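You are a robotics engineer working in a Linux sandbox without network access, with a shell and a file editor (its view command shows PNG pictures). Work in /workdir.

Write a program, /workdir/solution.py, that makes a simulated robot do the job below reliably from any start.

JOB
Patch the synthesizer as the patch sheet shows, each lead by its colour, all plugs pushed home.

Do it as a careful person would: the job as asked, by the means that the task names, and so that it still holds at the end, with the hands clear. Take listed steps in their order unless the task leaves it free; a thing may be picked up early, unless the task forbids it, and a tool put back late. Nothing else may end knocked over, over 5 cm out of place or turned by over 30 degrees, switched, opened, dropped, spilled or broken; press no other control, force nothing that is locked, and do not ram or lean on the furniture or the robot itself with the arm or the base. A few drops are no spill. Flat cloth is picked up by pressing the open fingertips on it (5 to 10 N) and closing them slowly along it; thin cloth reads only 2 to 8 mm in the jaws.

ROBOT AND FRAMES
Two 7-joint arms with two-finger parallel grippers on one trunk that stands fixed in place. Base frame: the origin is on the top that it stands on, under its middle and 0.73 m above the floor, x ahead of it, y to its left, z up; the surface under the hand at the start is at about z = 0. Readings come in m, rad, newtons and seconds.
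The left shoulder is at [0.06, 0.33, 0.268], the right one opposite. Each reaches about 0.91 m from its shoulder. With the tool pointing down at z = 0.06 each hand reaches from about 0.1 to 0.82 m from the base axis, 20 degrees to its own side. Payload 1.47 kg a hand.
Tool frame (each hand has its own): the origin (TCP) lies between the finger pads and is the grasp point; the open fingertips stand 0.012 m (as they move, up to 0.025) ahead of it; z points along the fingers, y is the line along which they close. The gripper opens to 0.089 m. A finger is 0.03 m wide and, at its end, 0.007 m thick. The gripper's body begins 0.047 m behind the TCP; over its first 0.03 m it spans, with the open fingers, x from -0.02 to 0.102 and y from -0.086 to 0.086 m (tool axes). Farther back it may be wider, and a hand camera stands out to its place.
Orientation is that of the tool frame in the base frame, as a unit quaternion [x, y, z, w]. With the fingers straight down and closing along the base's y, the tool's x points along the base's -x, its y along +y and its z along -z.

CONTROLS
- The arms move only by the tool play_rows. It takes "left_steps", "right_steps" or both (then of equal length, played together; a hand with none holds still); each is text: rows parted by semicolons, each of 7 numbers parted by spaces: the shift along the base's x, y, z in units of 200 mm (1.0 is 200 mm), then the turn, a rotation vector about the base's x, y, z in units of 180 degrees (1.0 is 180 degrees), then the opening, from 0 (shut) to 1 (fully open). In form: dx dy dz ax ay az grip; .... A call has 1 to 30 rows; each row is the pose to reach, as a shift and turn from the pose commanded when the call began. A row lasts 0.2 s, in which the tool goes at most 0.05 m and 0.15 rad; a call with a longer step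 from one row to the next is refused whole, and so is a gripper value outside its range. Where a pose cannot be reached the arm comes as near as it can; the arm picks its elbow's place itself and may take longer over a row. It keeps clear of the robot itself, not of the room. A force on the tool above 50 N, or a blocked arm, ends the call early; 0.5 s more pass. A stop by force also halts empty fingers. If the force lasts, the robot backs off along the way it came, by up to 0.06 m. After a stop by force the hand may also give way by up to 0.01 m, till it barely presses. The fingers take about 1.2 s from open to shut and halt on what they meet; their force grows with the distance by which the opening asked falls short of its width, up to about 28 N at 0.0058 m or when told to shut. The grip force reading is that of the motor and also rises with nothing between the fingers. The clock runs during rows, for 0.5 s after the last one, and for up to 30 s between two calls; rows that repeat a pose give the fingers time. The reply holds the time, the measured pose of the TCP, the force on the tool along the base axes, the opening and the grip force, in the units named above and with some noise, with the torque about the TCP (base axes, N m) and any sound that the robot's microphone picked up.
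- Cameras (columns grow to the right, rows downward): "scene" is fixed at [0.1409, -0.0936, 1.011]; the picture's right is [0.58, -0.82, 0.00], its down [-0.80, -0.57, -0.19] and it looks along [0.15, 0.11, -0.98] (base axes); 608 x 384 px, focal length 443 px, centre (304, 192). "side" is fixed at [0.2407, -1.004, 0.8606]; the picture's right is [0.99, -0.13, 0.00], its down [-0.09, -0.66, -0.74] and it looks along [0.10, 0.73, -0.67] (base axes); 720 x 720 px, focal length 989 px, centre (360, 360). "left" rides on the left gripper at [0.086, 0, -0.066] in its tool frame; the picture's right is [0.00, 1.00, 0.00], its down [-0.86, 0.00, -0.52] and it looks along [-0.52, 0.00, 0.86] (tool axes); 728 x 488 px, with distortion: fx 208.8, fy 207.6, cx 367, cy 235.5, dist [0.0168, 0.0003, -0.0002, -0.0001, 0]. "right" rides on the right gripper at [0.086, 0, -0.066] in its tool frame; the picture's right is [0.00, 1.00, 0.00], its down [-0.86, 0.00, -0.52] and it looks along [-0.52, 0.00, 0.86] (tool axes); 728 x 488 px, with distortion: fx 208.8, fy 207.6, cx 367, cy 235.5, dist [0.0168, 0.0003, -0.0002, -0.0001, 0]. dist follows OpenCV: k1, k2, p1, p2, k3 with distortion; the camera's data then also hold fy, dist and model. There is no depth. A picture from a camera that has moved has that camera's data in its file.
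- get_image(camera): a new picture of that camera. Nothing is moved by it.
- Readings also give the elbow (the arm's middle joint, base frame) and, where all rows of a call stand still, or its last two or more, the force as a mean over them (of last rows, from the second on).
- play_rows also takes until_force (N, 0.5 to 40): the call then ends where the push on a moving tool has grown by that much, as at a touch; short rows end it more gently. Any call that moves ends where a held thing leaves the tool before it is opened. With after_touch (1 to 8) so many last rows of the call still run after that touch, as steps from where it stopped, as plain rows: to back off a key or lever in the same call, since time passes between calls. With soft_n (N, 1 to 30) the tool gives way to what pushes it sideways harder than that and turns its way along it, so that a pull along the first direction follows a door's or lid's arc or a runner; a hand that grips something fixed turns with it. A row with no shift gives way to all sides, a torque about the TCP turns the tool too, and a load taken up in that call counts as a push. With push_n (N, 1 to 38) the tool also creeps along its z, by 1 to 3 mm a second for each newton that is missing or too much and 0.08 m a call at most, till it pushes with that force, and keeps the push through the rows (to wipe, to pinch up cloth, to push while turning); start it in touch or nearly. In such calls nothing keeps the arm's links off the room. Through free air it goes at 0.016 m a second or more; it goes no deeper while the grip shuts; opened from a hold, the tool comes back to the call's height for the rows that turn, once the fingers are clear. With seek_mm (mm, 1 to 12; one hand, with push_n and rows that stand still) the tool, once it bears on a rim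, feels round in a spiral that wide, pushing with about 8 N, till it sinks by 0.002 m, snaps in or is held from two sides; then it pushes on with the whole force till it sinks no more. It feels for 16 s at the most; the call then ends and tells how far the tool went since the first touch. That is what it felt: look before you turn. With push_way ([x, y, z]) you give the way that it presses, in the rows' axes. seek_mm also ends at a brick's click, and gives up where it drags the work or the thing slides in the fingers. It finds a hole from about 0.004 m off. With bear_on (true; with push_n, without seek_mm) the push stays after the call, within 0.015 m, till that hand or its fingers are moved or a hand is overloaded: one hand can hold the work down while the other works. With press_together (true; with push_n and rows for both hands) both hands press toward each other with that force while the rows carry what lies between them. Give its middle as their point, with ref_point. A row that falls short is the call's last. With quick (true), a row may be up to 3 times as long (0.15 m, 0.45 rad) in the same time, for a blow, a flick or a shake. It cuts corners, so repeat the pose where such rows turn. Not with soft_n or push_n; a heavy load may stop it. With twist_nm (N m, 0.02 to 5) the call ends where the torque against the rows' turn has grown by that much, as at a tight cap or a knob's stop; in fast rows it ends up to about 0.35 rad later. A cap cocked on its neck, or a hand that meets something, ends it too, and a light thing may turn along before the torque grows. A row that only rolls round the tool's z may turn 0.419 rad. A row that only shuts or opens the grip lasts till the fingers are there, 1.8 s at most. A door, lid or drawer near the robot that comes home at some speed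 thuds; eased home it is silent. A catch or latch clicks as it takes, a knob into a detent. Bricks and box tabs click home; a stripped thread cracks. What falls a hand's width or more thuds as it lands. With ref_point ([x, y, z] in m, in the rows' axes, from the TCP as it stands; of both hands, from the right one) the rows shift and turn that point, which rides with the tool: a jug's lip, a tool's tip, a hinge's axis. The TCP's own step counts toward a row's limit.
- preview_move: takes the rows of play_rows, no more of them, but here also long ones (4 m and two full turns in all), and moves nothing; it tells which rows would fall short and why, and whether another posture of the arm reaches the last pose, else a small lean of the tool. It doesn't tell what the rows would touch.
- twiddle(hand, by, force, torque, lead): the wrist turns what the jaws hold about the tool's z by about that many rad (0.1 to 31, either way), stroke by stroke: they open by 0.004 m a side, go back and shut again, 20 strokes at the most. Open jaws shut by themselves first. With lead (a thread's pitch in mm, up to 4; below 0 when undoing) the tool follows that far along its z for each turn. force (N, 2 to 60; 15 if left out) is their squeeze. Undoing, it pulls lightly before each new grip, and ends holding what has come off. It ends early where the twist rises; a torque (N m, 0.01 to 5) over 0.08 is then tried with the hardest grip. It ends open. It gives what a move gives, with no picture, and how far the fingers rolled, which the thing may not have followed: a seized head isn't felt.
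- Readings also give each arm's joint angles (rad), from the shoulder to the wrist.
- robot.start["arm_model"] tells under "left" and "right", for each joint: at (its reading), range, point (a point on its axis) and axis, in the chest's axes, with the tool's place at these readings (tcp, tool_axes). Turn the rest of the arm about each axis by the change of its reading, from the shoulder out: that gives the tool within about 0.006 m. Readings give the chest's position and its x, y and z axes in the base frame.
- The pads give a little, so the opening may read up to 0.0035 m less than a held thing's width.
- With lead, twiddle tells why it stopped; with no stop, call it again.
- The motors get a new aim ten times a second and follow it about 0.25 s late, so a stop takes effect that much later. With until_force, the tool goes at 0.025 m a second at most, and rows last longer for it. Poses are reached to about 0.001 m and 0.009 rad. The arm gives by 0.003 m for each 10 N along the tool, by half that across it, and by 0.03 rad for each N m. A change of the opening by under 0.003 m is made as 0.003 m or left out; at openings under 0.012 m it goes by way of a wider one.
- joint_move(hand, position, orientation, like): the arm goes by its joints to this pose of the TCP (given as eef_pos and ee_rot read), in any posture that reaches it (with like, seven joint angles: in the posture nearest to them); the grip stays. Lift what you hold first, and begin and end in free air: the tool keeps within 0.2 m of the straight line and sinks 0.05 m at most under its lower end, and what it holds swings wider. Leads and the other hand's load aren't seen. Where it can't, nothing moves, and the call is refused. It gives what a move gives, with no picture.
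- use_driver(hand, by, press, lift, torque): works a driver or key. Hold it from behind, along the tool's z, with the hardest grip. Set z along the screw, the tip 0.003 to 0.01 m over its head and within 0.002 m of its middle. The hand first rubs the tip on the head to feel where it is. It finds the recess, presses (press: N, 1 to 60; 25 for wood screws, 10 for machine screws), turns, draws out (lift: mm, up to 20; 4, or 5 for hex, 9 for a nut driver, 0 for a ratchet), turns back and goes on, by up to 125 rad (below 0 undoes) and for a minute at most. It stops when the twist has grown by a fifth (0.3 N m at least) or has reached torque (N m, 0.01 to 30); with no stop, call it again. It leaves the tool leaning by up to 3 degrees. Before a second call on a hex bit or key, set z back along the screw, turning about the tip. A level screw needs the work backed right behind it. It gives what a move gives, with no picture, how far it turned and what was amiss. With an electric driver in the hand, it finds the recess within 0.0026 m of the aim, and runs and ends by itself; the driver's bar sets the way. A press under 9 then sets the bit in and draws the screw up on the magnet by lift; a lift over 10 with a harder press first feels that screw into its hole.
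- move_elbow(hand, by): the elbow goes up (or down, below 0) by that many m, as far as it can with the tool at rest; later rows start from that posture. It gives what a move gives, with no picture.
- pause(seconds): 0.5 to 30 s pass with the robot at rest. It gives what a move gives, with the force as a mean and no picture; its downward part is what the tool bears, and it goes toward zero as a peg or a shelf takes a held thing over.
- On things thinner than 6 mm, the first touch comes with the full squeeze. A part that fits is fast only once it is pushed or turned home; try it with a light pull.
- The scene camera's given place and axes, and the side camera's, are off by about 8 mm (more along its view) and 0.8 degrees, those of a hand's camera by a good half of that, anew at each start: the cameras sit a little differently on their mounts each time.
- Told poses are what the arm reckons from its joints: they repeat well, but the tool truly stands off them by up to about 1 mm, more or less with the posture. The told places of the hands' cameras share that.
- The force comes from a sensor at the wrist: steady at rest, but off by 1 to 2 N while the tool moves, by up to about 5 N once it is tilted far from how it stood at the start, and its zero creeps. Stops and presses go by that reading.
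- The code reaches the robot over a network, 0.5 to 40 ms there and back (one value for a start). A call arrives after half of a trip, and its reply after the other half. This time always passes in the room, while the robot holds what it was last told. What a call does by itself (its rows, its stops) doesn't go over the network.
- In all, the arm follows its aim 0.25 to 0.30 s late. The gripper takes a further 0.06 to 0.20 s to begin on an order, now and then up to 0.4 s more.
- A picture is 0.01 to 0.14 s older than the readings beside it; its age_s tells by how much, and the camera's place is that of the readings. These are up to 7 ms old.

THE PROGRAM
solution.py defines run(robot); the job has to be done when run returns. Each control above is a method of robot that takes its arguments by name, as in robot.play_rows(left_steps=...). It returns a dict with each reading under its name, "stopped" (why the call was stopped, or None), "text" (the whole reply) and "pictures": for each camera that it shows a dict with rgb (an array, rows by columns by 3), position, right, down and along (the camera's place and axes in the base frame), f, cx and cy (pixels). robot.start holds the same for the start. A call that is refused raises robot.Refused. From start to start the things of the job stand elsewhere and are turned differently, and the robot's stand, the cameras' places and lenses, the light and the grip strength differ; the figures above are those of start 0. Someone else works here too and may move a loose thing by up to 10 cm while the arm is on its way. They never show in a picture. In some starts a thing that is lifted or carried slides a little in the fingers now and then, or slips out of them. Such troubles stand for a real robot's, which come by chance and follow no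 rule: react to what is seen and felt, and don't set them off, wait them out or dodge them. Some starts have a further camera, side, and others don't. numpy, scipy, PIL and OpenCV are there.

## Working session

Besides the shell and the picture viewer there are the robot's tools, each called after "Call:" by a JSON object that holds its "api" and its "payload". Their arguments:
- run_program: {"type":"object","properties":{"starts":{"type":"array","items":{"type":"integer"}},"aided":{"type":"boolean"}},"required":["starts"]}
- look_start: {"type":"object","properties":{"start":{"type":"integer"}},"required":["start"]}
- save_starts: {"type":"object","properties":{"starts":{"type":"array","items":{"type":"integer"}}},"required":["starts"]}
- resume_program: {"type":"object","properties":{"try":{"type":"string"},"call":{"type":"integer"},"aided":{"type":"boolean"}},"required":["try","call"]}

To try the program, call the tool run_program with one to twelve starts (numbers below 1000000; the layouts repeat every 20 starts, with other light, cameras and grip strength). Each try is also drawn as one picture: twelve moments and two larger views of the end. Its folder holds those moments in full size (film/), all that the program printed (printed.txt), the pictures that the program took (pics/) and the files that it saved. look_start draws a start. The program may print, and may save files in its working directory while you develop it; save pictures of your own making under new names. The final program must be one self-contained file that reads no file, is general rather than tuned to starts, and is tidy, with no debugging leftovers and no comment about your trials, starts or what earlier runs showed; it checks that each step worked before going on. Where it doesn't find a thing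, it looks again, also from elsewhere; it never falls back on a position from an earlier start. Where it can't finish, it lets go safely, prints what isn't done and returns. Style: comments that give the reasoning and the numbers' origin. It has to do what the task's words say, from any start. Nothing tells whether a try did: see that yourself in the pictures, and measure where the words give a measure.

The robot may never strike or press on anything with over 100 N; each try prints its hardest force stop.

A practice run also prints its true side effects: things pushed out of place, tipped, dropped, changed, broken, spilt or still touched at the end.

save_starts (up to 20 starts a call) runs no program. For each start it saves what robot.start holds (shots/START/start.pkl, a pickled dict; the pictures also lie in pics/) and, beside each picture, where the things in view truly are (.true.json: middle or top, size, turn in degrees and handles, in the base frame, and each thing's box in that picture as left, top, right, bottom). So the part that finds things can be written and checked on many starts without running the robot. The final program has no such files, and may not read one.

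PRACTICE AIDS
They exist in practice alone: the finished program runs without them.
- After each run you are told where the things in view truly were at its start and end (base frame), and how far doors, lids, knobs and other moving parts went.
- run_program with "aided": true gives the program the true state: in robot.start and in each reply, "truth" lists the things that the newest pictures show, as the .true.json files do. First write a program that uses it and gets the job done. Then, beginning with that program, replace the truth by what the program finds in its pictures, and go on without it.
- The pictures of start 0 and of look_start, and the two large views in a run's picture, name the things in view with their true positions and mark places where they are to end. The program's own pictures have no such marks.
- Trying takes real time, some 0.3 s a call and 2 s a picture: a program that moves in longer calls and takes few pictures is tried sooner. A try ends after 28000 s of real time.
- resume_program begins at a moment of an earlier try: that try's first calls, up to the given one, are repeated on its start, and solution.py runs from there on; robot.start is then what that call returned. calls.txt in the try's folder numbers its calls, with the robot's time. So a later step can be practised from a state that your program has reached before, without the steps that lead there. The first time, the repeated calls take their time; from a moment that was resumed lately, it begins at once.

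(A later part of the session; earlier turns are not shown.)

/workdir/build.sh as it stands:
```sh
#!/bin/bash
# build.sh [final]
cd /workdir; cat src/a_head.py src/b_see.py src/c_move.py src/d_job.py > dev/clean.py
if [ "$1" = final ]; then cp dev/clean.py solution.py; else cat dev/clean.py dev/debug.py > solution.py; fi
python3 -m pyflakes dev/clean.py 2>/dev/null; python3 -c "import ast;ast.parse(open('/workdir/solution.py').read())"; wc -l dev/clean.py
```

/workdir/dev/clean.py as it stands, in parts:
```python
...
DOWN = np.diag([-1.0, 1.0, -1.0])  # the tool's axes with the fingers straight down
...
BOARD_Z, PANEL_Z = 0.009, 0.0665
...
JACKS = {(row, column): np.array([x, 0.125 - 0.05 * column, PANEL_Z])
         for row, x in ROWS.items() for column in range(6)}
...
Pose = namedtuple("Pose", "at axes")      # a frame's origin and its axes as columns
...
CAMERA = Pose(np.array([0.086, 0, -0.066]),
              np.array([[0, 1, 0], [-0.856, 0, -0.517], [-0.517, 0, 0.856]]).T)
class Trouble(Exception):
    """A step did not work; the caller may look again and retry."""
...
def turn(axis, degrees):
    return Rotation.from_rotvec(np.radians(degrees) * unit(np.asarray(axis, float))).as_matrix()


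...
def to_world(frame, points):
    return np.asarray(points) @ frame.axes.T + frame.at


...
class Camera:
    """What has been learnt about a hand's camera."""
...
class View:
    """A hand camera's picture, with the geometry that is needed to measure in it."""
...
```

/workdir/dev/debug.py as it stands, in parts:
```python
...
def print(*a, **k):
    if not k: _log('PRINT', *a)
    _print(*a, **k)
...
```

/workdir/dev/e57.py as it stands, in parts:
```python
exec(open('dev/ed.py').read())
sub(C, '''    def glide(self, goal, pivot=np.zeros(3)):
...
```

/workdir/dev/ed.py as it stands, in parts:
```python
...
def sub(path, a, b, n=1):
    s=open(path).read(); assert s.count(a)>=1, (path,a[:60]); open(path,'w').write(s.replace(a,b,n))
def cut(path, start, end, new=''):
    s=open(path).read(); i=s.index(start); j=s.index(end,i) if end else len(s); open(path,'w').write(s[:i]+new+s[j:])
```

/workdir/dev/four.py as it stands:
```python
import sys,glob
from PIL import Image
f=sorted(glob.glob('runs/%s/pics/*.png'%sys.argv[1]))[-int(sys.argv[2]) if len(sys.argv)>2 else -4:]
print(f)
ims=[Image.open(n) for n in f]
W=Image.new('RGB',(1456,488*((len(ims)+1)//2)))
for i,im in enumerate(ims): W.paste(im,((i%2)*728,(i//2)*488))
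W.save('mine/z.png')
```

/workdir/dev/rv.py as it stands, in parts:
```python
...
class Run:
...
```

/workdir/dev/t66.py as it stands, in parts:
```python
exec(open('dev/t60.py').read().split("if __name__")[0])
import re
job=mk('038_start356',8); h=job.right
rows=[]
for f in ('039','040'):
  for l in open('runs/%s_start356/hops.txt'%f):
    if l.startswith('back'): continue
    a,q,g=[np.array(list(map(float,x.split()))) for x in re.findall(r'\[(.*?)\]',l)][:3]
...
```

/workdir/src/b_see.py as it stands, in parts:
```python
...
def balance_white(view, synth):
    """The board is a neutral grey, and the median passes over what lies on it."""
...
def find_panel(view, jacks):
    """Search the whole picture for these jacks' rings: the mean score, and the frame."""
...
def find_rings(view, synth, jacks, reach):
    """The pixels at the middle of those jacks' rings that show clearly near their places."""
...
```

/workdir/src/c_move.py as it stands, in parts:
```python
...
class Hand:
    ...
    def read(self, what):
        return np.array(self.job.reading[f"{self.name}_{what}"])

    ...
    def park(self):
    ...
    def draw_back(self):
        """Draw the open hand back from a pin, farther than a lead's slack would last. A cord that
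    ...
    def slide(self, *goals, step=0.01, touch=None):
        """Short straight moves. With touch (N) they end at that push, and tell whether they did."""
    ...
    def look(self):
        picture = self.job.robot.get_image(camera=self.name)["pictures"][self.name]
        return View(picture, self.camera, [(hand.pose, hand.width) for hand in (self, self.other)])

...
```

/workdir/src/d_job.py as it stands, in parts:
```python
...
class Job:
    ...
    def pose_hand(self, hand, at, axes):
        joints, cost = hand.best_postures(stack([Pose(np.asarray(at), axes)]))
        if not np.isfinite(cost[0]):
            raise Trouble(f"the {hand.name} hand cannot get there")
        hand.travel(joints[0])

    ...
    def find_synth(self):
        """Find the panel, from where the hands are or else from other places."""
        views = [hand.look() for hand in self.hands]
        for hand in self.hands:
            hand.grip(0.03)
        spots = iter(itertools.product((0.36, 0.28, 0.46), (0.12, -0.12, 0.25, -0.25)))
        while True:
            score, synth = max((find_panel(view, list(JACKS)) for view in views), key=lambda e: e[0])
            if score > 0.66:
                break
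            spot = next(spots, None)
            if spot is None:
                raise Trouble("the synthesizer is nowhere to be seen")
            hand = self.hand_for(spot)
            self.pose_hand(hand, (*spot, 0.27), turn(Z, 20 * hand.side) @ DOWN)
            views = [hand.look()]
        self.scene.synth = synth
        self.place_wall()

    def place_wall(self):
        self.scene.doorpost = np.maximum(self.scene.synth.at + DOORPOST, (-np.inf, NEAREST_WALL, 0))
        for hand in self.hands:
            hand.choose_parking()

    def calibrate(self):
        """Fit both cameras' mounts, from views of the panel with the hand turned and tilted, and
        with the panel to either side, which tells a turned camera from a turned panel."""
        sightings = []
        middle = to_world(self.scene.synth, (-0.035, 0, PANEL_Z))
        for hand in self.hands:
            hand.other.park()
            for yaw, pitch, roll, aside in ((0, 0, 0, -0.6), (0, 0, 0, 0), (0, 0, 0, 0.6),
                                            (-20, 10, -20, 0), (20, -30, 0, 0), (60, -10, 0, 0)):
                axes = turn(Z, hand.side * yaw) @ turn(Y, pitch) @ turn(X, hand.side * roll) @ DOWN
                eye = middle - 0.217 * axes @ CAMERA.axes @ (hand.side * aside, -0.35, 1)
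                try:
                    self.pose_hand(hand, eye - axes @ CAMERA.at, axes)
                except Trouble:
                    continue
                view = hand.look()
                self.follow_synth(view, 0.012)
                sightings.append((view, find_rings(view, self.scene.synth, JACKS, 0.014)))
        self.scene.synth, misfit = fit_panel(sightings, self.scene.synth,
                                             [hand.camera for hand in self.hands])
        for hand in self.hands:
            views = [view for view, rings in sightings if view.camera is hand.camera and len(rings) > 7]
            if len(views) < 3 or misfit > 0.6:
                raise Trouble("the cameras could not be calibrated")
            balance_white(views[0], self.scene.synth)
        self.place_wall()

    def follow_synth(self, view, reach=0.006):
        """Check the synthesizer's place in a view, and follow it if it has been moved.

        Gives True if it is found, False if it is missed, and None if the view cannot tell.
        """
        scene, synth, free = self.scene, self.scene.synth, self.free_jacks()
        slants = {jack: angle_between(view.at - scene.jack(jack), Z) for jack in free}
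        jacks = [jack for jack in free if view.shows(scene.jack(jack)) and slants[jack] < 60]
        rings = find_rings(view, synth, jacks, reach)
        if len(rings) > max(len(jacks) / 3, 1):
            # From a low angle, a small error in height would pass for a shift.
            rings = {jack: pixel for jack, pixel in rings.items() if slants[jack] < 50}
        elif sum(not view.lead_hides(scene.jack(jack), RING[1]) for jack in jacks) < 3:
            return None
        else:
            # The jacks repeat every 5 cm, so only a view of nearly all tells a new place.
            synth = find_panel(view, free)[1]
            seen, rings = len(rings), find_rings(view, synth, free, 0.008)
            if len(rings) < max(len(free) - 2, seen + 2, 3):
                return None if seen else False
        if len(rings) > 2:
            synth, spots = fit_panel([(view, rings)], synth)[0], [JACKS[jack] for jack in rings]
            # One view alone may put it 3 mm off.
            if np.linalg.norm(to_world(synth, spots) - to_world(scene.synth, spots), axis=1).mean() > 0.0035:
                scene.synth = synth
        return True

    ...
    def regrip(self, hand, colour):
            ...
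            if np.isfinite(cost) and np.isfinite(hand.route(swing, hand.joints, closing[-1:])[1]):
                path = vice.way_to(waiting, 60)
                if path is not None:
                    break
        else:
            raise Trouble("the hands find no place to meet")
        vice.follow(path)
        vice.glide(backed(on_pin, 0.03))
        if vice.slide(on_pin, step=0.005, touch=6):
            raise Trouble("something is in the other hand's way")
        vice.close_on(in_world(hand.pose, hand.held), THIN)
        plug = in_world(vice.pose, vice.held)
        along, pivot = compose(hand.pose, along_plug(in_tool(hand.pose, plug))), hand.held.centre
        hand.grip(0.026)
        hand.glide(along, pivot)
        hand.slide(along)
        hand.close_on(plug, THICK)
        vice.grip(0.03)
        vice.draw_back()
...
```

```bash
cd /workdir && cut -c1-230 runs/050_start560/log.txt; python3 dev/four.py 050_start560 2
```

```text
[   5]     play_ r #1 t741 [0.396, -0.0675, 0.3604] q [ 0.13 -0.13  0.    2.09  1.02  1.62  0.71]  F [-1.2, 0.3, 0.1] w 0.0301 3 ['stopped in row 6 (right hand): TOUCH']
[   8]     play_ r #2 t743 [0.387, -0.0455, 0.3465] q [ 0.16 -0.14  0.04  2.14  1.05  1.55  0.7 ]  F [-0.8, -0.5, 0.4] w 0.0301 8 
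[   8] PRINT The right hand is held back by a cord.
[  11]     play_ r #3 t745 [0.3871, -0.0456, 0.3465] q [ 0.16 -0.14  0.04  2.14  1.05  1.55  0.7 ]  F [-0.6, -0.2, 0.3] w 0.0887  
[  17]     play_ r #4 t749 [0.3657, -0.1119, 0.3531] q [ 0.09 -0.24 -0.06  2.21  0.96  1.69  0.65]  F [-0.5, -0.5, 0.2] w 0.0887 3 
[  23]     play_ r #5 t754 [0.3996, -0.1893, 0.3974] q [ 0.01 -0.12 -0.18  1.96  0.88  1.92  0.64]  F [-0.4, -0.6, 0.2] w 0.0887 3 
[  24]     view 0 left [0.381 0.043 0.47 ]
[  25]     view 1 right [ 0.466 -0.261  0.354]
[  27]     joint r #6 t755 [0.4572, -0.236, 0.3761] q [ 0.04 -0.22 -0.16  1.96  0.61  1.55 -0.24] dq0.04 F [-0.4, -0.3, 0.1] w 0.0887  
[  30]     joint r #7 t757 [0.5181, -0.2935, 0.4192] q [ 0.02 -0.32 -0.09  1.96  0.34  1.18 -1.12] dq0.02 F [-0.2, -0.1, 0.1] w 0.0887  
[  32]     joint r #8 t759 [0.5573, -0.3281, 0.5263] q [ 0.04 -0.42 -0.05  1.95  0.07  0.82 -2.  ] dq0.04 F [-0.5, -0.2, 0.0] w 0.0887  
[  34]     joint r #9 t760 [0.5599, -0.3296, 0.5724] q [-0.01 -0.45  0.01  1.95  0.01  0.7  -2.31] dq0.01 F [-0.7, -0.5, 0.1] w 0.0887  
[  34] END
['runs/050_start560/pics/447_left.png', 'runs/050_start560/pics/448_right.png']
```

```bash
cd /workdir && grep -n "other hand's way" runs/0[34]*/printed.txt | cut -c1-100; grep -n -B8 -A22 "regrip TROUBLE something is in the other" runs/046_start560/log.txt | cut -c1-200
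```

```text
runs/042_start463/printed.txt:3:Trouble: something is in the other hand's way.
runs/046_start560/printed.txt:1:Trouble: something is in the other hand's way.
418-[ 498]     joint r #247 t557 [0.539, -0.262, 0.5374] q [ 0.07 -0.49  0.04  2.02  0.1   0.75 -1.41] dq0.02 F [-0.7, -0.2, 0.2] w 0.04  
419-[ 499]     joint r #248 t559 [0.5075, -0.1978, 0.5041] q [ 0.12 -0.53  0.1   2.09  0.23  0.82 -0.52] dq0.01 F [-0.6, -0.3, 0.2] w 0.04  
420-[ 500]     joint r #249 t561 [0.4666, -0.1385, 0.4712] q [ 0.16 -0.57  0.16  2.15  0.35  0.89  0.36] dq0.00 F [-0.5, 0.0, 0.5] w 0.04  
421-[ 501]     joint r #250 t563 [0.4175, -0.0869, 0.4396] q [ 0.2  -0.61  0.22  2.22  0.47  0.96  1.24] dq0.01 F [-0.3, 0.0, 0.1] w 0.04  
422-[ 502]     joint r #251 t564 [0.3616, -0.043, 0.4093] q [ 0.25 -0.65  0.27  2.29  0.59  1.01  2.13] dq0.02 F [-0.3, 0.0, 0.3] w 0.04  
423-[ 503]     joint r #252 t566 [0.3154, -0.0163, 0.3877] q [ 0.3  -0.69  0.31  2.34  0.68  1.06  2.82] dq0.01 F [-0.1, 0.0, 0.2] w 0.04  
424-[ 503]     joint r #253 t567 [0.3219, 0.0115, 0.3461] q [ 0.44 -0.58  0.3   2.4   0.64  0.87  2.87] dq0.00 F [-0.6, -0.2, 0.2] w 0.04  
425-[ 505]     play_ r #254 t569 [0.3266, 0.0237, 0.3294] q [ 0.44 -0.53  0.33  2.41  0.66  0.8   2.86]  F [-0.3, -0.2, 0.5] w 0.04 6 ['stopped in row 7 (right hand): TOUCH']
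426:[ 505]   <- regrip TROUBLE something is in the other hand's way 
427-[ 505]   <- plug_in TROUBLE something is in the other hand's way 
428-[ 505] PRINT Trouble: something is in the other hand's way.
429-[ 505] let_go green
430-[ 505] let_go green
431-[ 505] lay_down green
432-[ 510]     play_ l #255 t572 [0.3475, 0.1142, 0.3287] q [ 0.22 -0.49 -0.01  2.36  0.74  1.38  2.64]  F [-0.6, -0.1, -0.7] w 0.0151 3.5 
433-[ 511]     joint l #256 t574 [0.3479, 0.1143, 0.3291] q [-0.18 -0.51  0.29  2.33  0.85  1.51  2.54] dq0.01 F [-0.5, 0.2, -1.1] w 0.0151  
434-[ 515]     play_ l #257 t576 [0.3397, 0.1601, 0.3053] q [-0.14 -0.43  0.37  2.2   0.45  1.57  2.28]  F [-0.4, 0.1, -0.2] w 0.0151 3.5 
435-[ 518]     play_ l #258 t579 [0.336, 0.2003, 0.2723] q [-0.08 -0.47  0.48  2.28  0.1   1.48  2.05]  F [0.0, 0.4, -0.4] w 0.0151 3.5 
436-[ 522]     play_ l #259 t582 [0.3288, 0.2332, 0.2246] q [ 0.03 -0.62  0.61  2.58 -0.18  1.23  1.87]  F [-0.5, -0.2, -0.6] w 0.0151 3.5 
437-[ 523]     joint l #260 t584 [0.3286, 0.2329, 0.2247] q [ 0.35 -0.53  0.32  2.57 -0.35  1.28  2.03] dq0.03 F [-0.5, 0.1, -0.4] w 0.0151  
438-[ 527]     play_ l #261 t587 [0.3249, 0.2474, 0.1767] q [ 0.37 -0.56  0.43  2.78 -0.54  1.1   2.07]  F [0.0, 0.3, 0.0] w 0.0151 3.5 
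439-[ 533]     play_ l #262 t592 [0.3249, 0.2462, 0.0816] q [ 0.23 -0.25  0.53  2.83 -0.77  0.86  2.41]  F [-0.5, 0.4, -0.5] w 0.0151 3.5 
440-[ 535]     play_ l #263 t593 [0.3249, 0.2459, 0.0583] q [ 0.2  -0.12  0.56  2.82 -0.9   0.85  2.55]  F [-0.2, 0.1, -0.1] w 0.0151 3.5 
441-[ 536]     joint l #264 t595 [0.3251, 0.2456, 0.0588] q [ 0.71 -0.1   0.04  2.81 -0.95  0.9   2.58] dq0.04 F [-0.4, 0.5, -0.1] w 0.0151  
442-[ 538]     play_ l #265 t596 [0.3251, 0.2452, 0.0532] q [ 0.7  -0.08  0.04  2.8  -0.97  0.88  2.61]  F [-0.3, 0.5, 0.7] w 0.0151 3 ['stopped in row 5 (left hand): TOUCH']
443-[ 540]     play_ l #266 t598 [0.3249, 0.246, 0.0532] q [ 0.7  -0.08  0.04  2.81 -0.97  0.88  2.61]  F [-0.3, 0.5, -0.2] w 0.0308  
444-[ 541]     joint l #267 t599 [0.3248, 0.2461, 0.0531] q [ 0.52 -0.08  0.22  2.81 -0.96  0.87  2.6 ] dq0.08 F [-0.5, 0.3, -0.3] w 0.0308  
445-[ 545]     play_ l #268 t603 [0.3247, 0.2457, 0.1481] q [ 0.52 -0.44  0.28  2.8  -0.66  1.07  2.23]  F [0.3, 0.4, -0.4] w 0.0308 3 
446-[ 547]     play_ l #269 t608 [0.3251, 0.2461, 0.2426] q [ 0.55 -0.63  0.26  2.66 -0.56  1.32  2.  ]  F [-0.5, 0.7, -0.3] w 0.0308 3 
447-[ 548]     play_ l #270 t612 [0.3247, 0.2463, 0.3147] q [ 0.56 -0.67  0.25  2.49 -0.55  1.5   1.88]  F [-0.4, -0.2, 0.1] w 0.0308 3 
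448-[ 548] SNAP 4 clock 611.6
```

```bash
cd /workdir && grep -n "^def \|^class \|    def " src/b_see.py; sed -n '/^def find_panel/,/^def read_sheet/p' src/b_see.py | head -190
```

```text
3:class Camera:
6:    def __init__(self):
11:class View:
14:    def __init__(self, picture, camera, grippers):
26:    def place(self, mount):
31:    def project(self, points):
43:    def rays(self, pixels):
48:    def lookup(self, image, points, outside=0):
56:    def rectify(self, image, frame, xs, ys, z):
62:    def gripper_mask(self):
72:    def shows(self, points):
75:    def lead_hides(self, point, radius):
80:    def mask(self, colour):
93:def balance_white(view, synth):
105:def ring_scores(image, step):
119:def find_panel(view, jacks):
138:def find_rings(view, synth, jacks, reach):
159:def fit_panel(sightings, synth, cameras=()):
167:    def frame(values):
170:    def misses(values):
187:def sheet_points(across, up):
194:def read_sheet(view, synth):
203:    def inked(places, axes, dy, dup):
206:    def search(middle, yaws, reach, step):
242:def plug_outline(eye, rays, centres, axes):
251:    def cylinder(start, end, radius):
262:def behind_case(synth, eye, points):
272:class Evidence:
275:    def __init__(self, view, colour, synth, centre, mate=None):
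294:    def keep(self, chosen):
297:    def thinned(self):
302:    def outline(self, plug):
305:    def misses(self, outside, blur):
310:    def match(self, plug):
321:def fit_plug(views, colour, synth, plug, mate=None):
333:        def moved(values):
337:        def misses(values):
352:def is_plug(matches, views_needed=2):
358:def presence(views, colour, synth, plug):
365:def guess_plug(views, colour, synth, point):
381:def thick_spots(views, colour, wanted):
409:def find_plugs(views, colour, synth, spots, wanted):
426:def find_pair(views, colour, synth, point):
def find_panel(view, jacks):
    """Search the whole picture for these jacks' rings: the mean score, and the frame."""
    step = 0.0015
    xs, ys = np.arange(0.0, 0.7, step), np.arange(-0.5, 0.5, step)
    flat = view.rectify(view.grey, Pose(np.zeros(3), np.eye(3)), xs, ys, PANEL_Z)
    # The blur and widening allow for a camera that is not yet calibrated.
    scores = cv2.dilate(np.maximum(ring_scores(flat, step), 0), np.ones((3, 3), np.uint8))
    scores = cv2.GaussianBlur(scores, (0, 0), 0.7)
    best = (0.0, None)
    for yaw in np.arange(-45, 46, 1.5):
        axes = turn(Z, yaw)
        shifts = [np.rint((axes @ JACKS[jack])[:2] / step).astype(int) for jack in jacks]
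        total = sum(np.roll(scores, -shift, axis=(0, 1)) for shift in shifts) / len(jacks)
        i, j = np.unravel_index(total.argmax(), total.shape)
        if total[i, j] > best[0]:
            best = (total[i, j], Pose(np.array([xs[i], ys[j], 0.0]), axes))
    return best


def find_rings(view, synth, jacks, reach):
    """The pixels at the middle of those jacks' rings that show clearly near their places."""
    step, found = 0.0005, {}
    border = int(0.012 / step)
    span = np.arange(-reach - border * step, reach + border * step, step)
    for jack in jacks:
        x, y, z = JACKS[jack]
        rim = [(x + dx, y + dy, z) for dx in (-0.008, 0.008) for dy in (-0.008, 0.008)]
        if not view.shows(to_world(synth, rim)).all():
            continue
        scores = ring_scores(view.rectify(view.grey, synth, x + span, y + span, z), step)
        inner = scores[border:-border, border:-border]
        i, j = np.unravel_index(inner.argmax(), inner.shape)
        if inner[i, j] > 0.72 and 0 < i < len(inner) - 1 and 0 < j < len(inner) - 1:
            fine = [0.5 * (a - c) / (a - 2 * b + c)
                    for a, b, c in (inner[i - 1:i + 2, j], inner[i, j - 1:j + 2])]
            dx, dy = span[[i + border, j + border]] + step * np.array(fine)
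            found[jack] = view.project(to_world(synth, (x + dx, y + dy, z)))[0]
    return found


def fit_panel(sightings, synth, cameras=()):
    """Fit the synthesizer's frame, and these cameras' mounts, to (view, rings) pairs.
    Also gives the misfit, which is about 0.1 where the views agree."""
    # The cameras sit about 4 mm and half a degree off their told places. In each posture the
    # arm's told pose is off by a further 0.5 mm and a tenth of a degree; a ring by 0.25 pixels.
    mounting, wobble, grain = np.repeat([0.004, 0.008], 3), np.repeat([0.0005, 0.002], 3), 0.25
    sightings = [(view, rings) for view, rings in sightings if rings]

    def frame(values):
        return Pose(synth.at + 0.001 * np.array([*values[:2], 0]), turn(Z, values[2]) @ synth.axes)

    def misses(values):
        mounts, errors = np.split(values[3:].reshape(-1, 6), [len(cameras)])
        for camera, mount in zip(cameras, mounts):
            camera.mount = mount * mounting
        pixels = []
        for (view, rings), error in zip(sightings, errors):
            view.place(view.camera.mount + error * wobble)
            spots = to_world(frame(values), [JACKS[jack] for jack in rings])
            pixels.append(view.project(spots)[0] - list(rings.values()))
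        return np.concatenate(pixels).ravel()

    fit = least_squares(lambda values: np.append(misses(values) / grain, values[3:]),
                        np.zeros(3 + 6 * (len(cameras) + len(sightings))), loss="soft_l1")
    misses(fit.x)  # leaves the cameras at the fitted mounts
    return frame(fit.x), fit.cost / len(fit.fun)


def sheet_points(across, up):
    """Points on the paper in the sheet's frame, which lies at the middle of its lower edge."""
    across, up = np.broadcast_arrays(across, up)
    lean = np.radians(SHEET_LEAN)
    return np.stack([up * np.cos(lean), across, up * np.sin(lean)], axis=-1)


def read_sheet(view, synth):
```

```bash
cd /workdir && cat dev/rv.py | head -50; sed -n 1,60p src/b_see.py; grep -n "calibrate\|view [0-9]* " runs/046_start565/log.txt | head -20 | cut -c1-200
```

```text
import pickle,json,time,sys,glob,os
exec(open('/workdir/dev/clean.py').read())
np.set_printoptions(precision=4,suppress=True,linewidth=200)
class Run:
    def __init__(s,name):
        s.dir=glob.glob(f'/workdir/runs/{name}*')[0]; s.V=pickle.load(open(s.dir+'/views.pkl','rb'))
    def view(s,i):
        d=s.V[i]; cam=Camera(); cam.mount=d['mount']; cam.gains=d['gains']
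        pic={**d['picture'],'rgb':cv2.imdecode(d['picture']['rgb'],1)}
        v=View(pic,cam,[(Pose(*p),w) for p,w in d['grippers']]); v.synth=d['synth'] and Pose(*d['synth']); v.seated=d['seated']; v.index=i; v.hand=d['hand']; return v
def crop(v,centre,half=0.06,size=480,plugs=(),colour=None,gain=1.4,cover=False):
    uv,d=v.project(centre); r=half*208/d; k=size/(2*r)
    u,w=np.meshgrid(uv[0]+(np.arange(size)-size/2)/k,uv[1]+(np.arange(size)-size/2)/k); u=u.astype(np.float32); w=w.astype(np.float32)
    src=v.rgb*gain if colour is None else np.dstack([v.mask(colour)*255]*2+[v.covered*120.]).astype(np.float32)
    im=np.clip(cv2.remap(src,u,w,cv2.INTER_CUBIC),0,255).astype(np.uint8)
    rays=v.rays(np.c_[u.ravel(),w.ravel()].astype(float))
    for p,c in zip(plugs,((255,0,255),(0,255,255),(255,255,255))):
        o=plug_outline(v.at,rays,p.centre[None],p.axis[None])[0].reshape(size,size)
        cs,_=cv2.findContours((o<0).astype(np.uint8),cv2.RETR_LIST,cv2.CHAIN_APPROX_NONE); cv2.drawContours(im,cs,-1,c,1)
        t=(v.project(p.centre+TIP*p.axis)[0]-uv)*k+size/2; cv2.circle(im,tuple(int(a) for a in t),3,c,1)
    return im
def show(ims,n=3,name='z'):
    ims=list(ims)
    while len(ims)%n: ims.append(ims[0]*0)
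    cv2.imwrite(f'/workdir/mine/{name}.png',np.vstack([np.hstack(ims[i:i+n]) for i in range(0,len(ims),n)])[...,::-1])
def full(r,idx,n=2,gain=1.2,name='z',scale=1):
    ims=[]
    for i in idx:
        im=np.clip(r.view(i).rgb*gain,0,255).astype(np.uint8)
        if scale!=1: im=cv2.resize(im,None,fx=scale,fy=scale,interpolation=cv2.INTER_AREA)
        cv2.putText(im,str(i),(5,20),0,0.6,(255,255,0),2); ims.append(im)
    show(ims,n,name)
# ---------------------------------------------------------------------------------- seeing

class Camera:
    """What has been learnt about a hand's camera."""

    def __init__(self):
        self.mount = np.zeros(6)  # shift and turn (rad) from its told place, in its own axes
        self.gains = np.ones(3)   # white balance


class View:
    """A hand camera's picture, with the geometry that is needed to measure in it."""

    def __init__(self, picture, camera, grippers):
        """grippers: the pose and the opening of each hand, which may hide things."""
        self.picture, self.camera, self.grippers = picture, camera, grippers
        self.rgb = picture["rgb"].astype(np.float32)
        self.grey = self.rgb.mean(axis=2)
        self.height, self.width = self.grey.shape
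        self.focal = np.array([picture["f"], picture["fy"]])
        self.middle = np.array([picture["cx"], picture["cy"]])
        self.masks = {}
        self.place(camera.mount)
        self.covered = self.gripper_mask()

    def place(self, mount):
        told = np.column_stack([self.picture[k] for k in ("right", "down", "along")])
        self.at = self.picture["position"] + told @ mount[:3]
        self.axes = told @ Rotation.from_rotvec(mount[3:]).as_matrix()

    def project(self, points):
        """Pixel and depth of each point."""
        local = to_frame(self, points)
        depth = local[..., 2]
        x, y = (np.clip(local[..., i] / np.maximum(depth, 1e-3), -8, 8) for i in (0, 1))
        k1, k2, p1, p2, k3 = self.picture["dist"]
        r2 = x * x + y * y
        radial = 1 + r2 * (k1 + r2 * (k2 + r2 * k3))
        bent = np.stack([x * radial + 2 * p1 * x * y + p2 * (r2 + 2 * x * x),
                         y * radial + 2 * p2 * x * y + p1 * (r2 + 2 * y * y)], axis=-1)
        return self.middle + self.focal * bent, depth

    def rays(self, pixels):
        scaled = ((np.asarray(pixels) - self.middle) / self.focal).reshape(-1, 1, 2)
        flat = cv2.undistortPoints(scaled, np.eye(3), np.asarray(self.picture["dist"]))[:, 0]
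        return unit(np.column_stack([flat, np.ones(len(flat))])) @ self.axes.T

    def lookup(self, image, points, outside=0):
        """The image's value at the pixel nearest to each point."""
        pixels, depth = self.project(points)
        u, v = np.moveaxis(np.rint(pixels).astype(int), -1, 0)
        inside = (depth > 0.02) & (u >= 0) & (u < self.width) & (v >= 0) & (v < self.height)
        values = image[np.where(inside, v, 0), np.where(inside, u, 0)]
        return np.where(inside if image.ndim == 2 else inside[..., None], values, outside)

    def rectify(self, image, frame, xs, ys, z):
        """The image as it falls on a level plane: rows along the frame's x, columns along y."""
        grid = np.stack(np.broadcast_arrays(xs[:, None], ys[None], z), axis=-1)
        pixels = self.project(to_world(frame, grid))[0].astype(np.float32)
        return cv2.remap(image, pixels[..., 0], pixels[..., 1], cv2.INTER_LINEAR)
1:[   1]     view 0 left [0.319 0.222 0.374]
2:[   2]     view 1 right [ 0.28  -0.137  0.384]
5:[   4] calibrate
9:[   7]     view 2 left [0.238 0.158 0.291]
12:[   9]     view 3 left [0.238 0.028 0.291]
14:[  12]     view 4 left [ 0.238 -0.101  0.291]
16:[  13]     view 5 left [0.303 0.106 0.283]
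20:[  17]     view 6 left [ 0.142 -0.024  0.236]
23:[  19]     view 7 left [ 0.245 -0.047  0.279]
29:[  23]     view 8 right [ 0.239 -0.102  0.292]
32:[  25]     view 9 right [0.239 0.028 0.292]
34:[  27]     view 10 right [0.24  0.159 0.293]
37:[  28]     view 11 right [ 0.303 -0.048  0.284]
42:[  32]     view 12 right [0.142 0.08  0.238]
46:[  35]     view 13 right [0.243 0.102 0.28 ]
48:[  40]   <- calibrate TROUBLE the cameras could not be calibrated 
49:[  40] PRINT Trouble: the cameras could not be calibrated.
52:[  40] calibrate
56:[  44]     view 14 left [0.243 0.153 0.28 ]
58:[  46]     view 15 left [0.244 0.023 0.281]
```

```bash
cd /workdir && cat > dev/e58.py <<'EOF'
exec(open('dev/ed.py').read())
sub(B, '''def fit_panel(sightings, synth, cameras=()):''', '''def name_rings(view, synth):
    """The empty panel's frame and rings in the view of a camera that may still be 2 cm off. As the
    jacks repeat every 5 cm, the place that accounts for the most rings is the true one."""
    places = [Pose(to_world(frame, shift * Y), frame.axes)
              for frame in (synth, find_panel(view, JACKS)[1]) for shift in (0, -0.05, 0.05)]
    return max(((place, find_rings(view, place, JACKS, 0.02)) for place in places),
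               key=lambda found: len(found[1]))


def fit_panel(sightings, synth, cameras=()):''')
sub(B, '''    sightings = [(view, rings) for view, rings in sightings if rings]

''', '''
''')
cut(D, '''        sightings = []
        middle = to_world(self.scene.synth, (-0.035, 0, PANEL_Z))''', '''        self.place_wall()

    def follow_synth''', '''        scene, cameras, sightings = self.scene, [hand.camera for hand in self.hands], []
        for camera in cameras:
            camera.mount = np.zeros(6)
        for hand in self.hands:
            hand.other.park()
            first, misfit = len(sightings), np.inf
            for yaw, pitch, roll, aside in ((0, 0, 0, 0), (0, 0, 0, -0.6), (0, 0, 0, 0.6),
                                            (-20, 10, -20, 0), (20, -30, 0, 0), (60, -10, 0, 0)):
                axes = turn(Z, hand.side * yaw) @ turn(Y, pitch) @ turn(X, hand.side * roll) @ DOWN
                eye = (to_world(scene.synth, (-0.035, 0, PANEL_Z))
                       - 0.217 * axes @ CAMERA.axes @ (hand.side * aside, -0.35, 1))
                try:
                    self.pose_hand(hand, eye - axes @ CAMERA.at, axes)
                except Trouble:
                    continue
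                view = hand.look()
                place, rings = name_rings(view, scene.synth)
                if len(rings) > 7:
                    sightings.append((view, rings))
                    scene.synth, misfit = fit_panel(sightings, place, cameras)
            # Were the rings all named one column off, some jacks would be missing from them.
            named = {jack for _, rings in sightings[first:] for jack in rings}
            if len(sightings) < first + 3 or len(named) < len(JACKS) or misfit > 0.6:
                raise Trouble(f"the {hand.name} camera could not be calibrated")
            balance_white(sightings[first][0], scene.synth)
''')
sub(D, 'def follow_synth(self, view, reach=0.006):', 'def follow_synth(self, view):')
sub(D, 'rings = find_rings(view, synth, jacks, reach)', 'rings = find_rings(view, synth, jacks, 0.006)')
sub(D, '''        if vice.slide(on_pin, step=0.005, touch=6):
''', '''        if vice.slide(on_pin, step=0.005, touch=6):
            vice.draw_back()
''')
EOF
cat dev/ed.py; python3 dev/e58.py && ./build.sh && sed -n '/def calibrate/,/def follow_synth/p' src/d_job.py; sed -n '/^def balance_white/,/^def ring_scores/p' src/b_see.py
```

```text
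A,B,C,D,G='src/a_head.py','src/b_see.py','src/c_move.py','src/d_job.py','dev/debug.py'
def sub(path, a, b, n=1):
    s=open(path).read(); assert s.count(a)>=1, (path,a[:60]); open(path,'w').write(s.replace(a,b,n))
def cut(path, start, end, new=''):
    s=open(path).read(); i=s.index(start); j=s.index(end,i) if end else len(s); open(path,'w').write(s[:i]+new+s[j:])
2217 dev/clean.py
    def calibrate(self):
        """Fit both cameras' mounts, from views of the panel with the hand turned and tilted, and
        with the panel to either side, which tells a turned camera from a turned panel."""
        scene, cameras, sightings = self.scene, [hand.camera for hand in self.hands], []
        for camera in cameras:
            camera.mount = np.zeros(6)
        for hand in self.hands:
            hand.other.park()
            first, misfit = len(sightings), np.inf
            for yaw, pitch, roll, aside in ((0, 0, 0, 0), (0, 0, 0, -0.6), (0, 0, 0, 0.6),
                                            (-20, 10, -20, 0), (20, -30, 0, 0), (60, -10, 0, 0)):
                axes = turn(Z, hand.side * yaw) @ turn(Y, pitch) @ turn(X, hand.side * roll) @ DOWN
                eye = (to_world(scene.synth, (-0.035, 0, PANEL_Z))
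                       - 0.217 * axes @ CAMERA.axes @ (hand.side * aside, -0.35, 1))
                try:
                    self.pose_hand(hand, eye - axes @ CAMERA.at, axes)
                except Trouble:
                    continue
                view = hand.look()
                place, rings = name_rings(view, scene.synth)
                if len(rings) > 7:
                    sightings.append((view, rings))
                    scene.synth, misfit = fit_panel(sightings, place, cameras)
            # Were the rings all named one column off, some jacks would be missing from them.
            named = {jack for _, rings in sightings[first:] for jack in rings}
            if len(sightings) < first + 3 or len(named) < len(JACKS) or misfit > 0.6:
                raise Trouble(f"the {hand.name} camera could not be calibrated")
            balance_white(sightings[first][0], scene.synth)
        self.place_wall()

    def follow_synth(self, view):
def balance_white(view, synth):
    """The board is a neutral grey, and the median passes over what lies on it."""
    spots = np.array([(x, y, BOARD_Z) for x in np.arange(-0.145, 0.15, 0.005)
                      for y in np.arange(-0.35, 0.35, 0.005) if x < -0.125 or abs(y) > 0.24])
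    spots = to_world(synth, spots)
    spots = spots[view.shows(spots)]
    if len(spots) < 100:
        raise Trouble("too little of the board is in view")
    grey = np.median(view.lookup(view.rgb, spots), axis=0)
    view.camera.gains = grey.mean() / grey


def ring_scores(image, step):
```

```bash
cd /workdir && cat > dev/t70.py <<'EOF'
exec(open('dev/rv.py').read())
from multiprocessing import Pool
def one(name):
    r=Run(name); t=time.time()
    cams={h:Camera() for h in('left','right')}
    def view(i):
        d=r.V[i]; pic={**d['picture'],'rgb':cv2.imdecode(d['picture']['rgb'],1)}
        return View(pic,cams[d['hand']],[(Pose(*p),w) for p,w in d['grippers']])
    k=next(i for i,d in enumerate(r.V) if d['synth'])
    synth=Pose(*r.V[k]['synth']); S=[]; out=[name]
    for h,order in (('left',[1,0,2,3,4,5]),('right',[7,6,8,9,10,11])):
        first=len(S); ns=[]
        for i in order:
            if r.V[k+i]['hand']!=h: ns.append(-1); continue
            v=view(k+i); place,rings=name_rings(v,synth); ns.append(len(rings))
            if len(rings)>7: S.append((v,rings)); synth,mis=fit_panel(S,place,list(cams.values()))
        balance_white(S[first][0],synth)
        out.append('%s %.2f'%(ns,mis))
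    last=r.V[k+14]
    for h in cams:
        old=next(d for d in r.V[k+12:] if d['hand']==h)
        out.append('\n    %s dm %s dg %s m %s'%(h,((cams[h].mount-old['mount'])*1000).round(1),(cams[h].gains-old['gains']).round(3),(cams[h].mount*1000).round(1)))
    out.append('\n   ds %s t %.0f'%(((synth.at-r.V[k+12]['synth'][0])*1000).round(1),time.time()-t))
    return ' '.join(out)
if __name__=='__main__':
    cv2.setNumThreads(1)
    with Pool(4) as p:
        for s in p.map(one,[os.path.basename(x) for x in sorted(glob.glob('runs/046*'))]): print(s)
EOF
nproc; OMP_NUM_THREADS=1 OPENBLAS_NUM_THREADS=1 python3 dev/t70.py; grep "desktop" runs/046_start565/printed.txt | head -1
```

```text
2multiprocessing.pool.RemoteTraceback: 
"""
Traceback (most recent call last):
  File "/workdir/dev/t70.py", line 17, in one
    balance_white(S[first][0],synth)
                  ~^^^^^^^
IndexError: list index out of range
"""

The above exception was the direct cause of the following exception:

Traceback (most recent call last):
  File "/workdir/dev/t70.py", line 28, in <module>
    for s in p.map(one,[os.path.basename(x) for x in sorted(glob.glob('runs/046*'))]): print(s)
             ~~~~~^^^^^^^^^^^^^^^^^^^^^^^^^^^^^^^^^^^^^^^^^^^^^^^^^^^^^^^^^^^^^^^^^^^
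IndexError: list index out of range
```

```bash
cd /workdir && python3 - <<'EOF'
s=open('dev/t70.py').read()
s=s.replace("""    for h,order in (('left',[1,0,2,3,4,5]),('right',[7,6,8,9,10,11])):
""","""    import re
    L=open(r.dir+'/log.txt').read(); L=L[L.index('] calibrate'):L.index('<- calibrate')]
    idx=[(int(a),b) for a,b in re.findall(r'view (\\d+) (\\w+)',L)]; end=idx[-1][0]+1
    for h in ('left','right'):
        order=[a-k for a,b in idx if b==h]; order[:2]=order[1::-1]
""").replace("r.V[k+12:]","r.V[end:]").replace("r.V[k+12]","r.V[end]").replace("Pool(4)","Pool(2)")
open('dev/t70.py','w').write(s)
EOF
OMP_NUM_THREADS=1 OPENBLAS_NUM_THREADS=1 python3 dev/t70.py
```

```text
multiprocessing.pool.RemoteTraceback: 
"""
Traceback (most recent call last):
  File "/workdir/dev/t70.py", line 21, in one
    balance_white(S[first][0],synth)
                  ~^^^^^^^
IndexError: list index out of range
"""

The above exception was the direct cause of the following exception:

Traceback (most recent call last):
  File "/workdir/dev/t70.py", line 32, in <module>
    for s in p.map(one,[os.path.basename(x) for x in sorted(glob.glob('runs/046*'))]): print(s)
             ~~~~~^^^^^^^^^^^^^^^^^^^^^^^^^^^^^^^^^^^^^^^^^^^^^^^^^^^^^^^^^^^^^^^^^^^
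IndexError: list index out of range
```

```bash
cd /workdir && sed -i 's/        balance_white(S\[first\]\[0\],synth)/        if len(S)>first: balance_white(S[first][0],synth)\n        else: mis=9/' dev/t70.py && OMP_NUM_THREADS=1 OPENBLAS_NUM_THREADS=1 python3 dev/t70.py
```

```text
046_start560 [11, 11, 11, 10, 12, 10] 0.04 [11, 11, 11, 12, 9] 0.04 
    left dm [ 0.  0.  0.  0.  0. -0.] dg [-0.007  0.002  0.008] m [-2.5 -0.8  3.4 -7.1  2.6  9.6] 
    right dm [ 0.  -0.  -0.  -0.1 -0.  -0. ] dg [ 0.009  0.001 -0.016] m [ 1.6 -2.6  3.7 -3.4 -4.8  2.5] 
   ds [0. 0. 0.] t 8
046_start561 [11, 11, 11, 12, 10] 0.05 [11, 11, 12, 10, 12, 10] 0.06 
    left dm [ 0.  -0.  -0.  -0.2 -0.  -0.1] dg [ 0.003  0.003 -0.009] m [  1.1  -0.7 -10.9  -4.6  -5.6  -6.2] 
    right dm [ 0.  -0.  -0.  -0.1  0.  -0. ] dg [ 0.005 -0.005 -0.002] m [-0.9  1.2 -8.7 -7.4  1.5  1.2] 
   ds [0. 0. 0.] t 7
046_start562 [11, 11, 12, 10, 12, 10] 0.04 [11, 11, 11, 10, 12, 10] 0.05 
    left dm [ 0.   0.   0.   0.1 -0.1  0. ] dg [ 0.009 -0.011 -0.001] m [-4.7  1.5  3.  -7.7 -0.1  4.5] 
    right dm [ 0.  -0.  -0.  -0.1 -0.1  0. ] dg [ 0.006 -0.008 -0.001] m [-3.   1.7  5.2 -1.2 -0.2  2.4] 
   ds [-0. -0.  0.] t 9
046_start565 [12, 12, 12, 12, 12, 10] 0.04 [11, 11, 12, 10, 12, 10] 0.04 
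    left dm [-21.7   2.3   1.2  -1.3   0.3   0.5] dg [-0.106  0.013  0.118] m [  1.8   6.5  15.3 -11.3  -2.6   3.5] 
    right dm [27.2  2.   1.3 -1.3 -0.5 -1.2] dg [-0.136  0.023  0.156] m [ 2.4 -5.   1.9 -1.1 -3.3 -0.2] 
   ds [ 3.2 27.8  0. ] t 10
046_start566 [11, 11, 12, 10, 12, 10] 0.05 [11, 11, 12, 12, 10] 0.05 
    left dm [-0.  0.  0.  0.  0.  0.] dg [ 0.003 -0.013  0.011] m [-0.7 -0.5  6.1  1.7 -8.4  0.4] 
    right dm [ 0.  0. -0.  0. -0.  0.] dg [ 0.007 -0.004 -0.006] m [ 2.   1.5  2.8  0.8 -1.6  3. ] 
   ds [0. 0. 0.] t 8
046_start567 [11, 12, 12, 12, 10] 0.03 [12, 11, 12, 12, 10] 0.05 
    left dm [ 0.   0.   0.   0.2 -0.1  0. ] dg [-0.008  0.001  0.011] m [-1.3 -3.3  7.5  2.7 -2.4 -0.7] 
    right dm [ 0.   0.  -0.   0.  -0.1  0. ] dg [ 0.005  0.01  -0.02 ] m [-6.  -2.4  5.8 -4.9  6.3 -5.3] 
   ds [-0.  0.  0.] t 7
046_start568 [11, 10, 12, 10, 12, 10] 0.03 [11, 11, 11, 12, 10] 0.04 
    left dm [ 0. -0. -0. -0. -0. -0.] dg [-0.008  0.004  0.008] m [-2.6  0.6 -5.2 -8.1 -3.4 -5.4] 
    right dm [ 0. -0. -0. -0. -0. -0.] dg [-0.005  0.017 -0.011] m [  2.5   3.2 -10.4   1.1  -3.7   2.3] 
   ds [-0.  0.  0.] t 8
046_start569 [11, 11, 12, 10, 12, 10] 0.04 [12, 11, 12, 11, 10] 0.04 
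    left dm [-0.  -0.  -0.  -0.1  0.  -0. ] dg [ 0.002  0.002 -0.006] m [-5.3  2.1 -1.  -6.   6.6 -5.7] 
    right dm [-0.   0.   0.   0.1 -0.   0. ] dg [ 0.012 -0.013 -0.003] m [ 0.5 -0.9  6.2 -2.7  0.1  2.7] 
   ds [ 0. -0.  0.] t 8
046_start570 [11, 10, 12, 10, 12, 11] 0.07 [11, 11, 11, 10, 12, 10] 0.06 
    left dm [ 0.   0.1  0.   0.3 -0.1  0.1] dg [ 0.008 -0.012  0.002] m [-6.9 -2.7  6.9 -6.5  8.9  4.6] 
    right dm [ 0.   0.   0.   0.  -0.   0.1] dg [-0.003  0.001  0.003] m [-1.4 -1.9 -4.4 -5.1 -9.5 -2.8] 
   ds [ 0. -0.  0.] t 9
046_start573 [11, 10, 12, 10, 12, 10] 0.02 [11, 11, 11, 12, 10] 0.03 
    left dm [-0.   0.  -0.  -0.   0.   0.1] dg [-0.    -0.004  0.006] m [ 5.6 -2.9 -1.6 -1.8  3.1 -3.5] 
    right dm [ 0.  -0.  -0.  -0.1 -0.  -0. ] dg [ 0.004  0.006 -0.014] m [-4.   0.7  0.7 -5.6 -3.9 -6. ] 
   ds [-0.  0.  0.] t 8
046_start576 [11, 10, 12, 10, 12, 10] 0.02 [11, 10, 11, 12, 9] 0.03 
    left dm [ 0.  -0.  -0.  -0.  -0.1  0.1] dg [-0.003  0.005 -0.   ] m [ 1.2 -3.4 -0.7 -5.1  4.4  6.8] 
    right dm [ 0.   0.   0.   0.  -0.1  0.1] dg [ 0.001 -0.005  0.004] m [ 1.6 -1.3  1.2 -2.8 -9.3 10.5] 
   ds [ 0. -0.  0.] t 8
046_start582 [11, 11, 12, 11, 12, 11] 0.04 [] 9.00 
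    left dm [-0.6  1.5 -3.7 -3.6 -3.5 -4.3] dg [-0.108  0.035  0.097] m [-0.6  1.5 -3.7 -3.6 -3.5 -4.3] 
    right dm [-0. -0.  0.  0.  0. -0.] dg [0. 0. 0.] m [-0. -0.  0.  0.  0. -0.] 
   ds [2.6 0.6 0. ] t 3
```

```bash
cd /workdir && cat runs/046_start582/printed.txt | cut -c1-250; sed -n 20,45p runs/046_start582/log.txt | cut -c1-330; grep -c REFUSED runs/04[26]*/log.txt | grep -v ":0"; grep -h -A0 REFUSED runs/04[26]*/log.txt | cut -c1-420 | head -30
```

```text
Trouble: the robot refused a move: it found no way there; nothing moved.
A cord has tugged at the hand.
Trouble: the yellow plug could not be drawn out.
A cord has tugged at the hand.
Trouble: the yellow plug could not be drawn out.
All four leads are patched.
[  15]     joint l #12 t20 [0.2879, -0.1015, 0.2238] q [ 1.25  0.09  0.06  2.01 -0.58  1.16 -1.22] dq0.06 F [-0.2, 0.1, 0.0] w 0.0296  
[  16]     view 6 left [ 0.187 -0.138  0.238]
[  17]   SYNTH MOVED 6 [0.0059 0.0012 0.    ] 0.0017882433041123092
[  17]     joint l #13 t21 [0.3365, -0.077, 0.2306] q [ 1.08  0.14 -0.04  1.86 -0.15  1.24 -1.  ] dq0.04 F [-0.4, 0.7, -0.4] w 0.0296  
[  19]     view 7 left [ 0.289 -0.16   0.281]
[  19]   SYNTH MOVED 7 [-0.0059 -0.0029  0.    ] 0.0009093176819783321
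[  20]   REFUSED joint_move {'hand': 'left', 'position': [0.17256468758420973, -0.18324793623761348, 0.22286158399523026], 'orientation': [-0.3230618856696406, 0.9312086724958957, -0.16274467248054597, -0.04467211518618282], 'like': [0.6936833671626879, -0.02356293621325173, 0.6438559561281217, 2.1940799910537216, 0.116603816695
[  20]   <- calibrate TROUBLE the robot refused a move: it found no way there; nothing moved 
[  20] PRINT Trouble: the robot refused a move: it found no way there; nothing moved.
[  20] let_go
[  20] let_go
[  20] calibrate
[  20]     joint l #14 t23 [0.354, -0.013, 0.2523] q [ 0.41 -0.08  0.43  2.05  0.05  1.16 -1.84] dq0.03 F [-0.4, 0.1, 0.1] w 0.0296  
[  21]     joint l #15 t25 [0.3705, 0.0503, 0.225] q [-0.18 -0.26  0.85  2.22  0.21  1.1  -2.58] dq0.05 F [0.2, 0.4, 0.2] w 0.0296  
[  22]     view 8 left [0.284 0.05  0.291]
[  23]     joint l #16 t26 [0.3724, -0.0281, 0.2475] q [ 0.38 -0.02  0.43  2.01  0.09  1.12 -2.37] dq0.08 F [-0.3, 0.3, -0.1] w 0.0296  
[  23]     joint l #17 t28 [0.3701, -0.0798, 0.2253] q [ 0.9   0.15  0.03  1.87 -0.    1.12 -2.22] dq0.03 F [-0.2, 0.1, 0.0] w 0.0296  
[  24]     view 9 left [ 0.284 -0.079  0.292]
[  25]     joint l #18 t29 [0.3708, -0.2104, 0.2254] q [ 1.02  0.55  0.04  1.3  -0.02  1.3  -2.08] dq0.04 F [-0.2, -0.2, 0.1] w 0.0296  
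[  26]     view 10 left [ 0.285 -0.21   0.292]
[  27]     joint l #19 t31 [0.4105, -0.051, 0.2064] q [ 0.4   0.22  0.29  1.88  0.36  1.13 -2.94] dq0.01 F [-0.2, 0.3, 0.3] w 0.0296  
[  28]     view 11 left [ 0.349 -0.004  0.283]
[  29]     joint l #20 t32 [0.4102, -0.0509, 0.2282] q [ 0.4   0.2   0.29  1.84  0.36  1.18 -2.92] dq0.01 F [-0.2, -0.1, 0.3] w 0.0296  
[  29]     joint l #21 t34 [0.3367, -0.064, 0.2043] q [ 0.83  0.13  0.19  1.94 -0.15  1.16 -2.02] dq0.05 F [-0.7, -0.3, 0.1] w 0.0296  
[  30]     joint l #22 t35 [0.2883, -0.0959, 0.2236] q [ 1.2   0.07  0.1   2.03 -0.58  1.16 -1.22] dq0.10 F [-0.2, 0.2, -0.2] w 0.0296  
[  31]     view 12 left [ 0.187 -0.133  0.238]
runs/046_start562/log.txt:1
runs/046_start565/log.txt:1
runs/046_start576/log.txt:1
runs/046_start582/log.txt:1
[1283]   REFUSED joint_move {'hand': 'right', 'position': [0.18571401898532575, -0.38869564212280683, 0.24995944341297271], 'orientation': [-0.28399706911299444, 0.8958652992252332, 0.23624888928943372, 0.24689571217180242], 'like': [-1.7548054977521013, -1.0096974708746556, 0.2693, 2.7401568014234576, 0.5293555955134487, 2.033175511330124, 0.9248268143692493]} the robot refused a move: it found no way there; nothing
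--
[1164]   REFUSED joint_move {'hand': 'left', 'position': [0.11916135011026396, -0.08412700319884839, 0.2926878345733605], 'orientation': [-0.28049276339846546, 0.9162870519384176, 0.28049276339846535, 0.05536838278465886], 'like': [0.9613714959211249, 0.35756131662630986, 0.6, 1.4557420194912836, -0.14366425780583958, 1.967449753278309, -0.9732432201872485]} the robot refused a move: it found no way there; nothing mo
--
[1206]   REFUSED joint_move {'hand': 'left', 'position': [0.2174137728732887, -0.1932883496955827, 0.19995983900216702], 'orientation': [-0.03096586902899065, 0.9958863829460001, -0.03214737606747793, 0.0788541275393278], 'like': [1.3278995187304816, 0.20939489665283748, -1.1102230246251565e-16, 1.8931068369854536, -0.17321605332523077, 0.9493429529134656, -1.6570250423200867]} the robot refused a move: it found no w
--
[  20]   REFUSED joint_move {'hand': 'left', 'position': [0.17256468758420973, -0.18324793623761348, 0.22286158399523026], 'orientation': [-0.3230618856696406, 0.9312086724958957, -0.16274467248054597, -0.04467211518618282], 'like': [0.6936833671626879, -0.02356293621325173, 0.6438559561281217, 2.1940799910537216, 0.11660381669589329, 0.6346153331690839, -1.2165003598598592]} the robot refused a move: it found no way
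```

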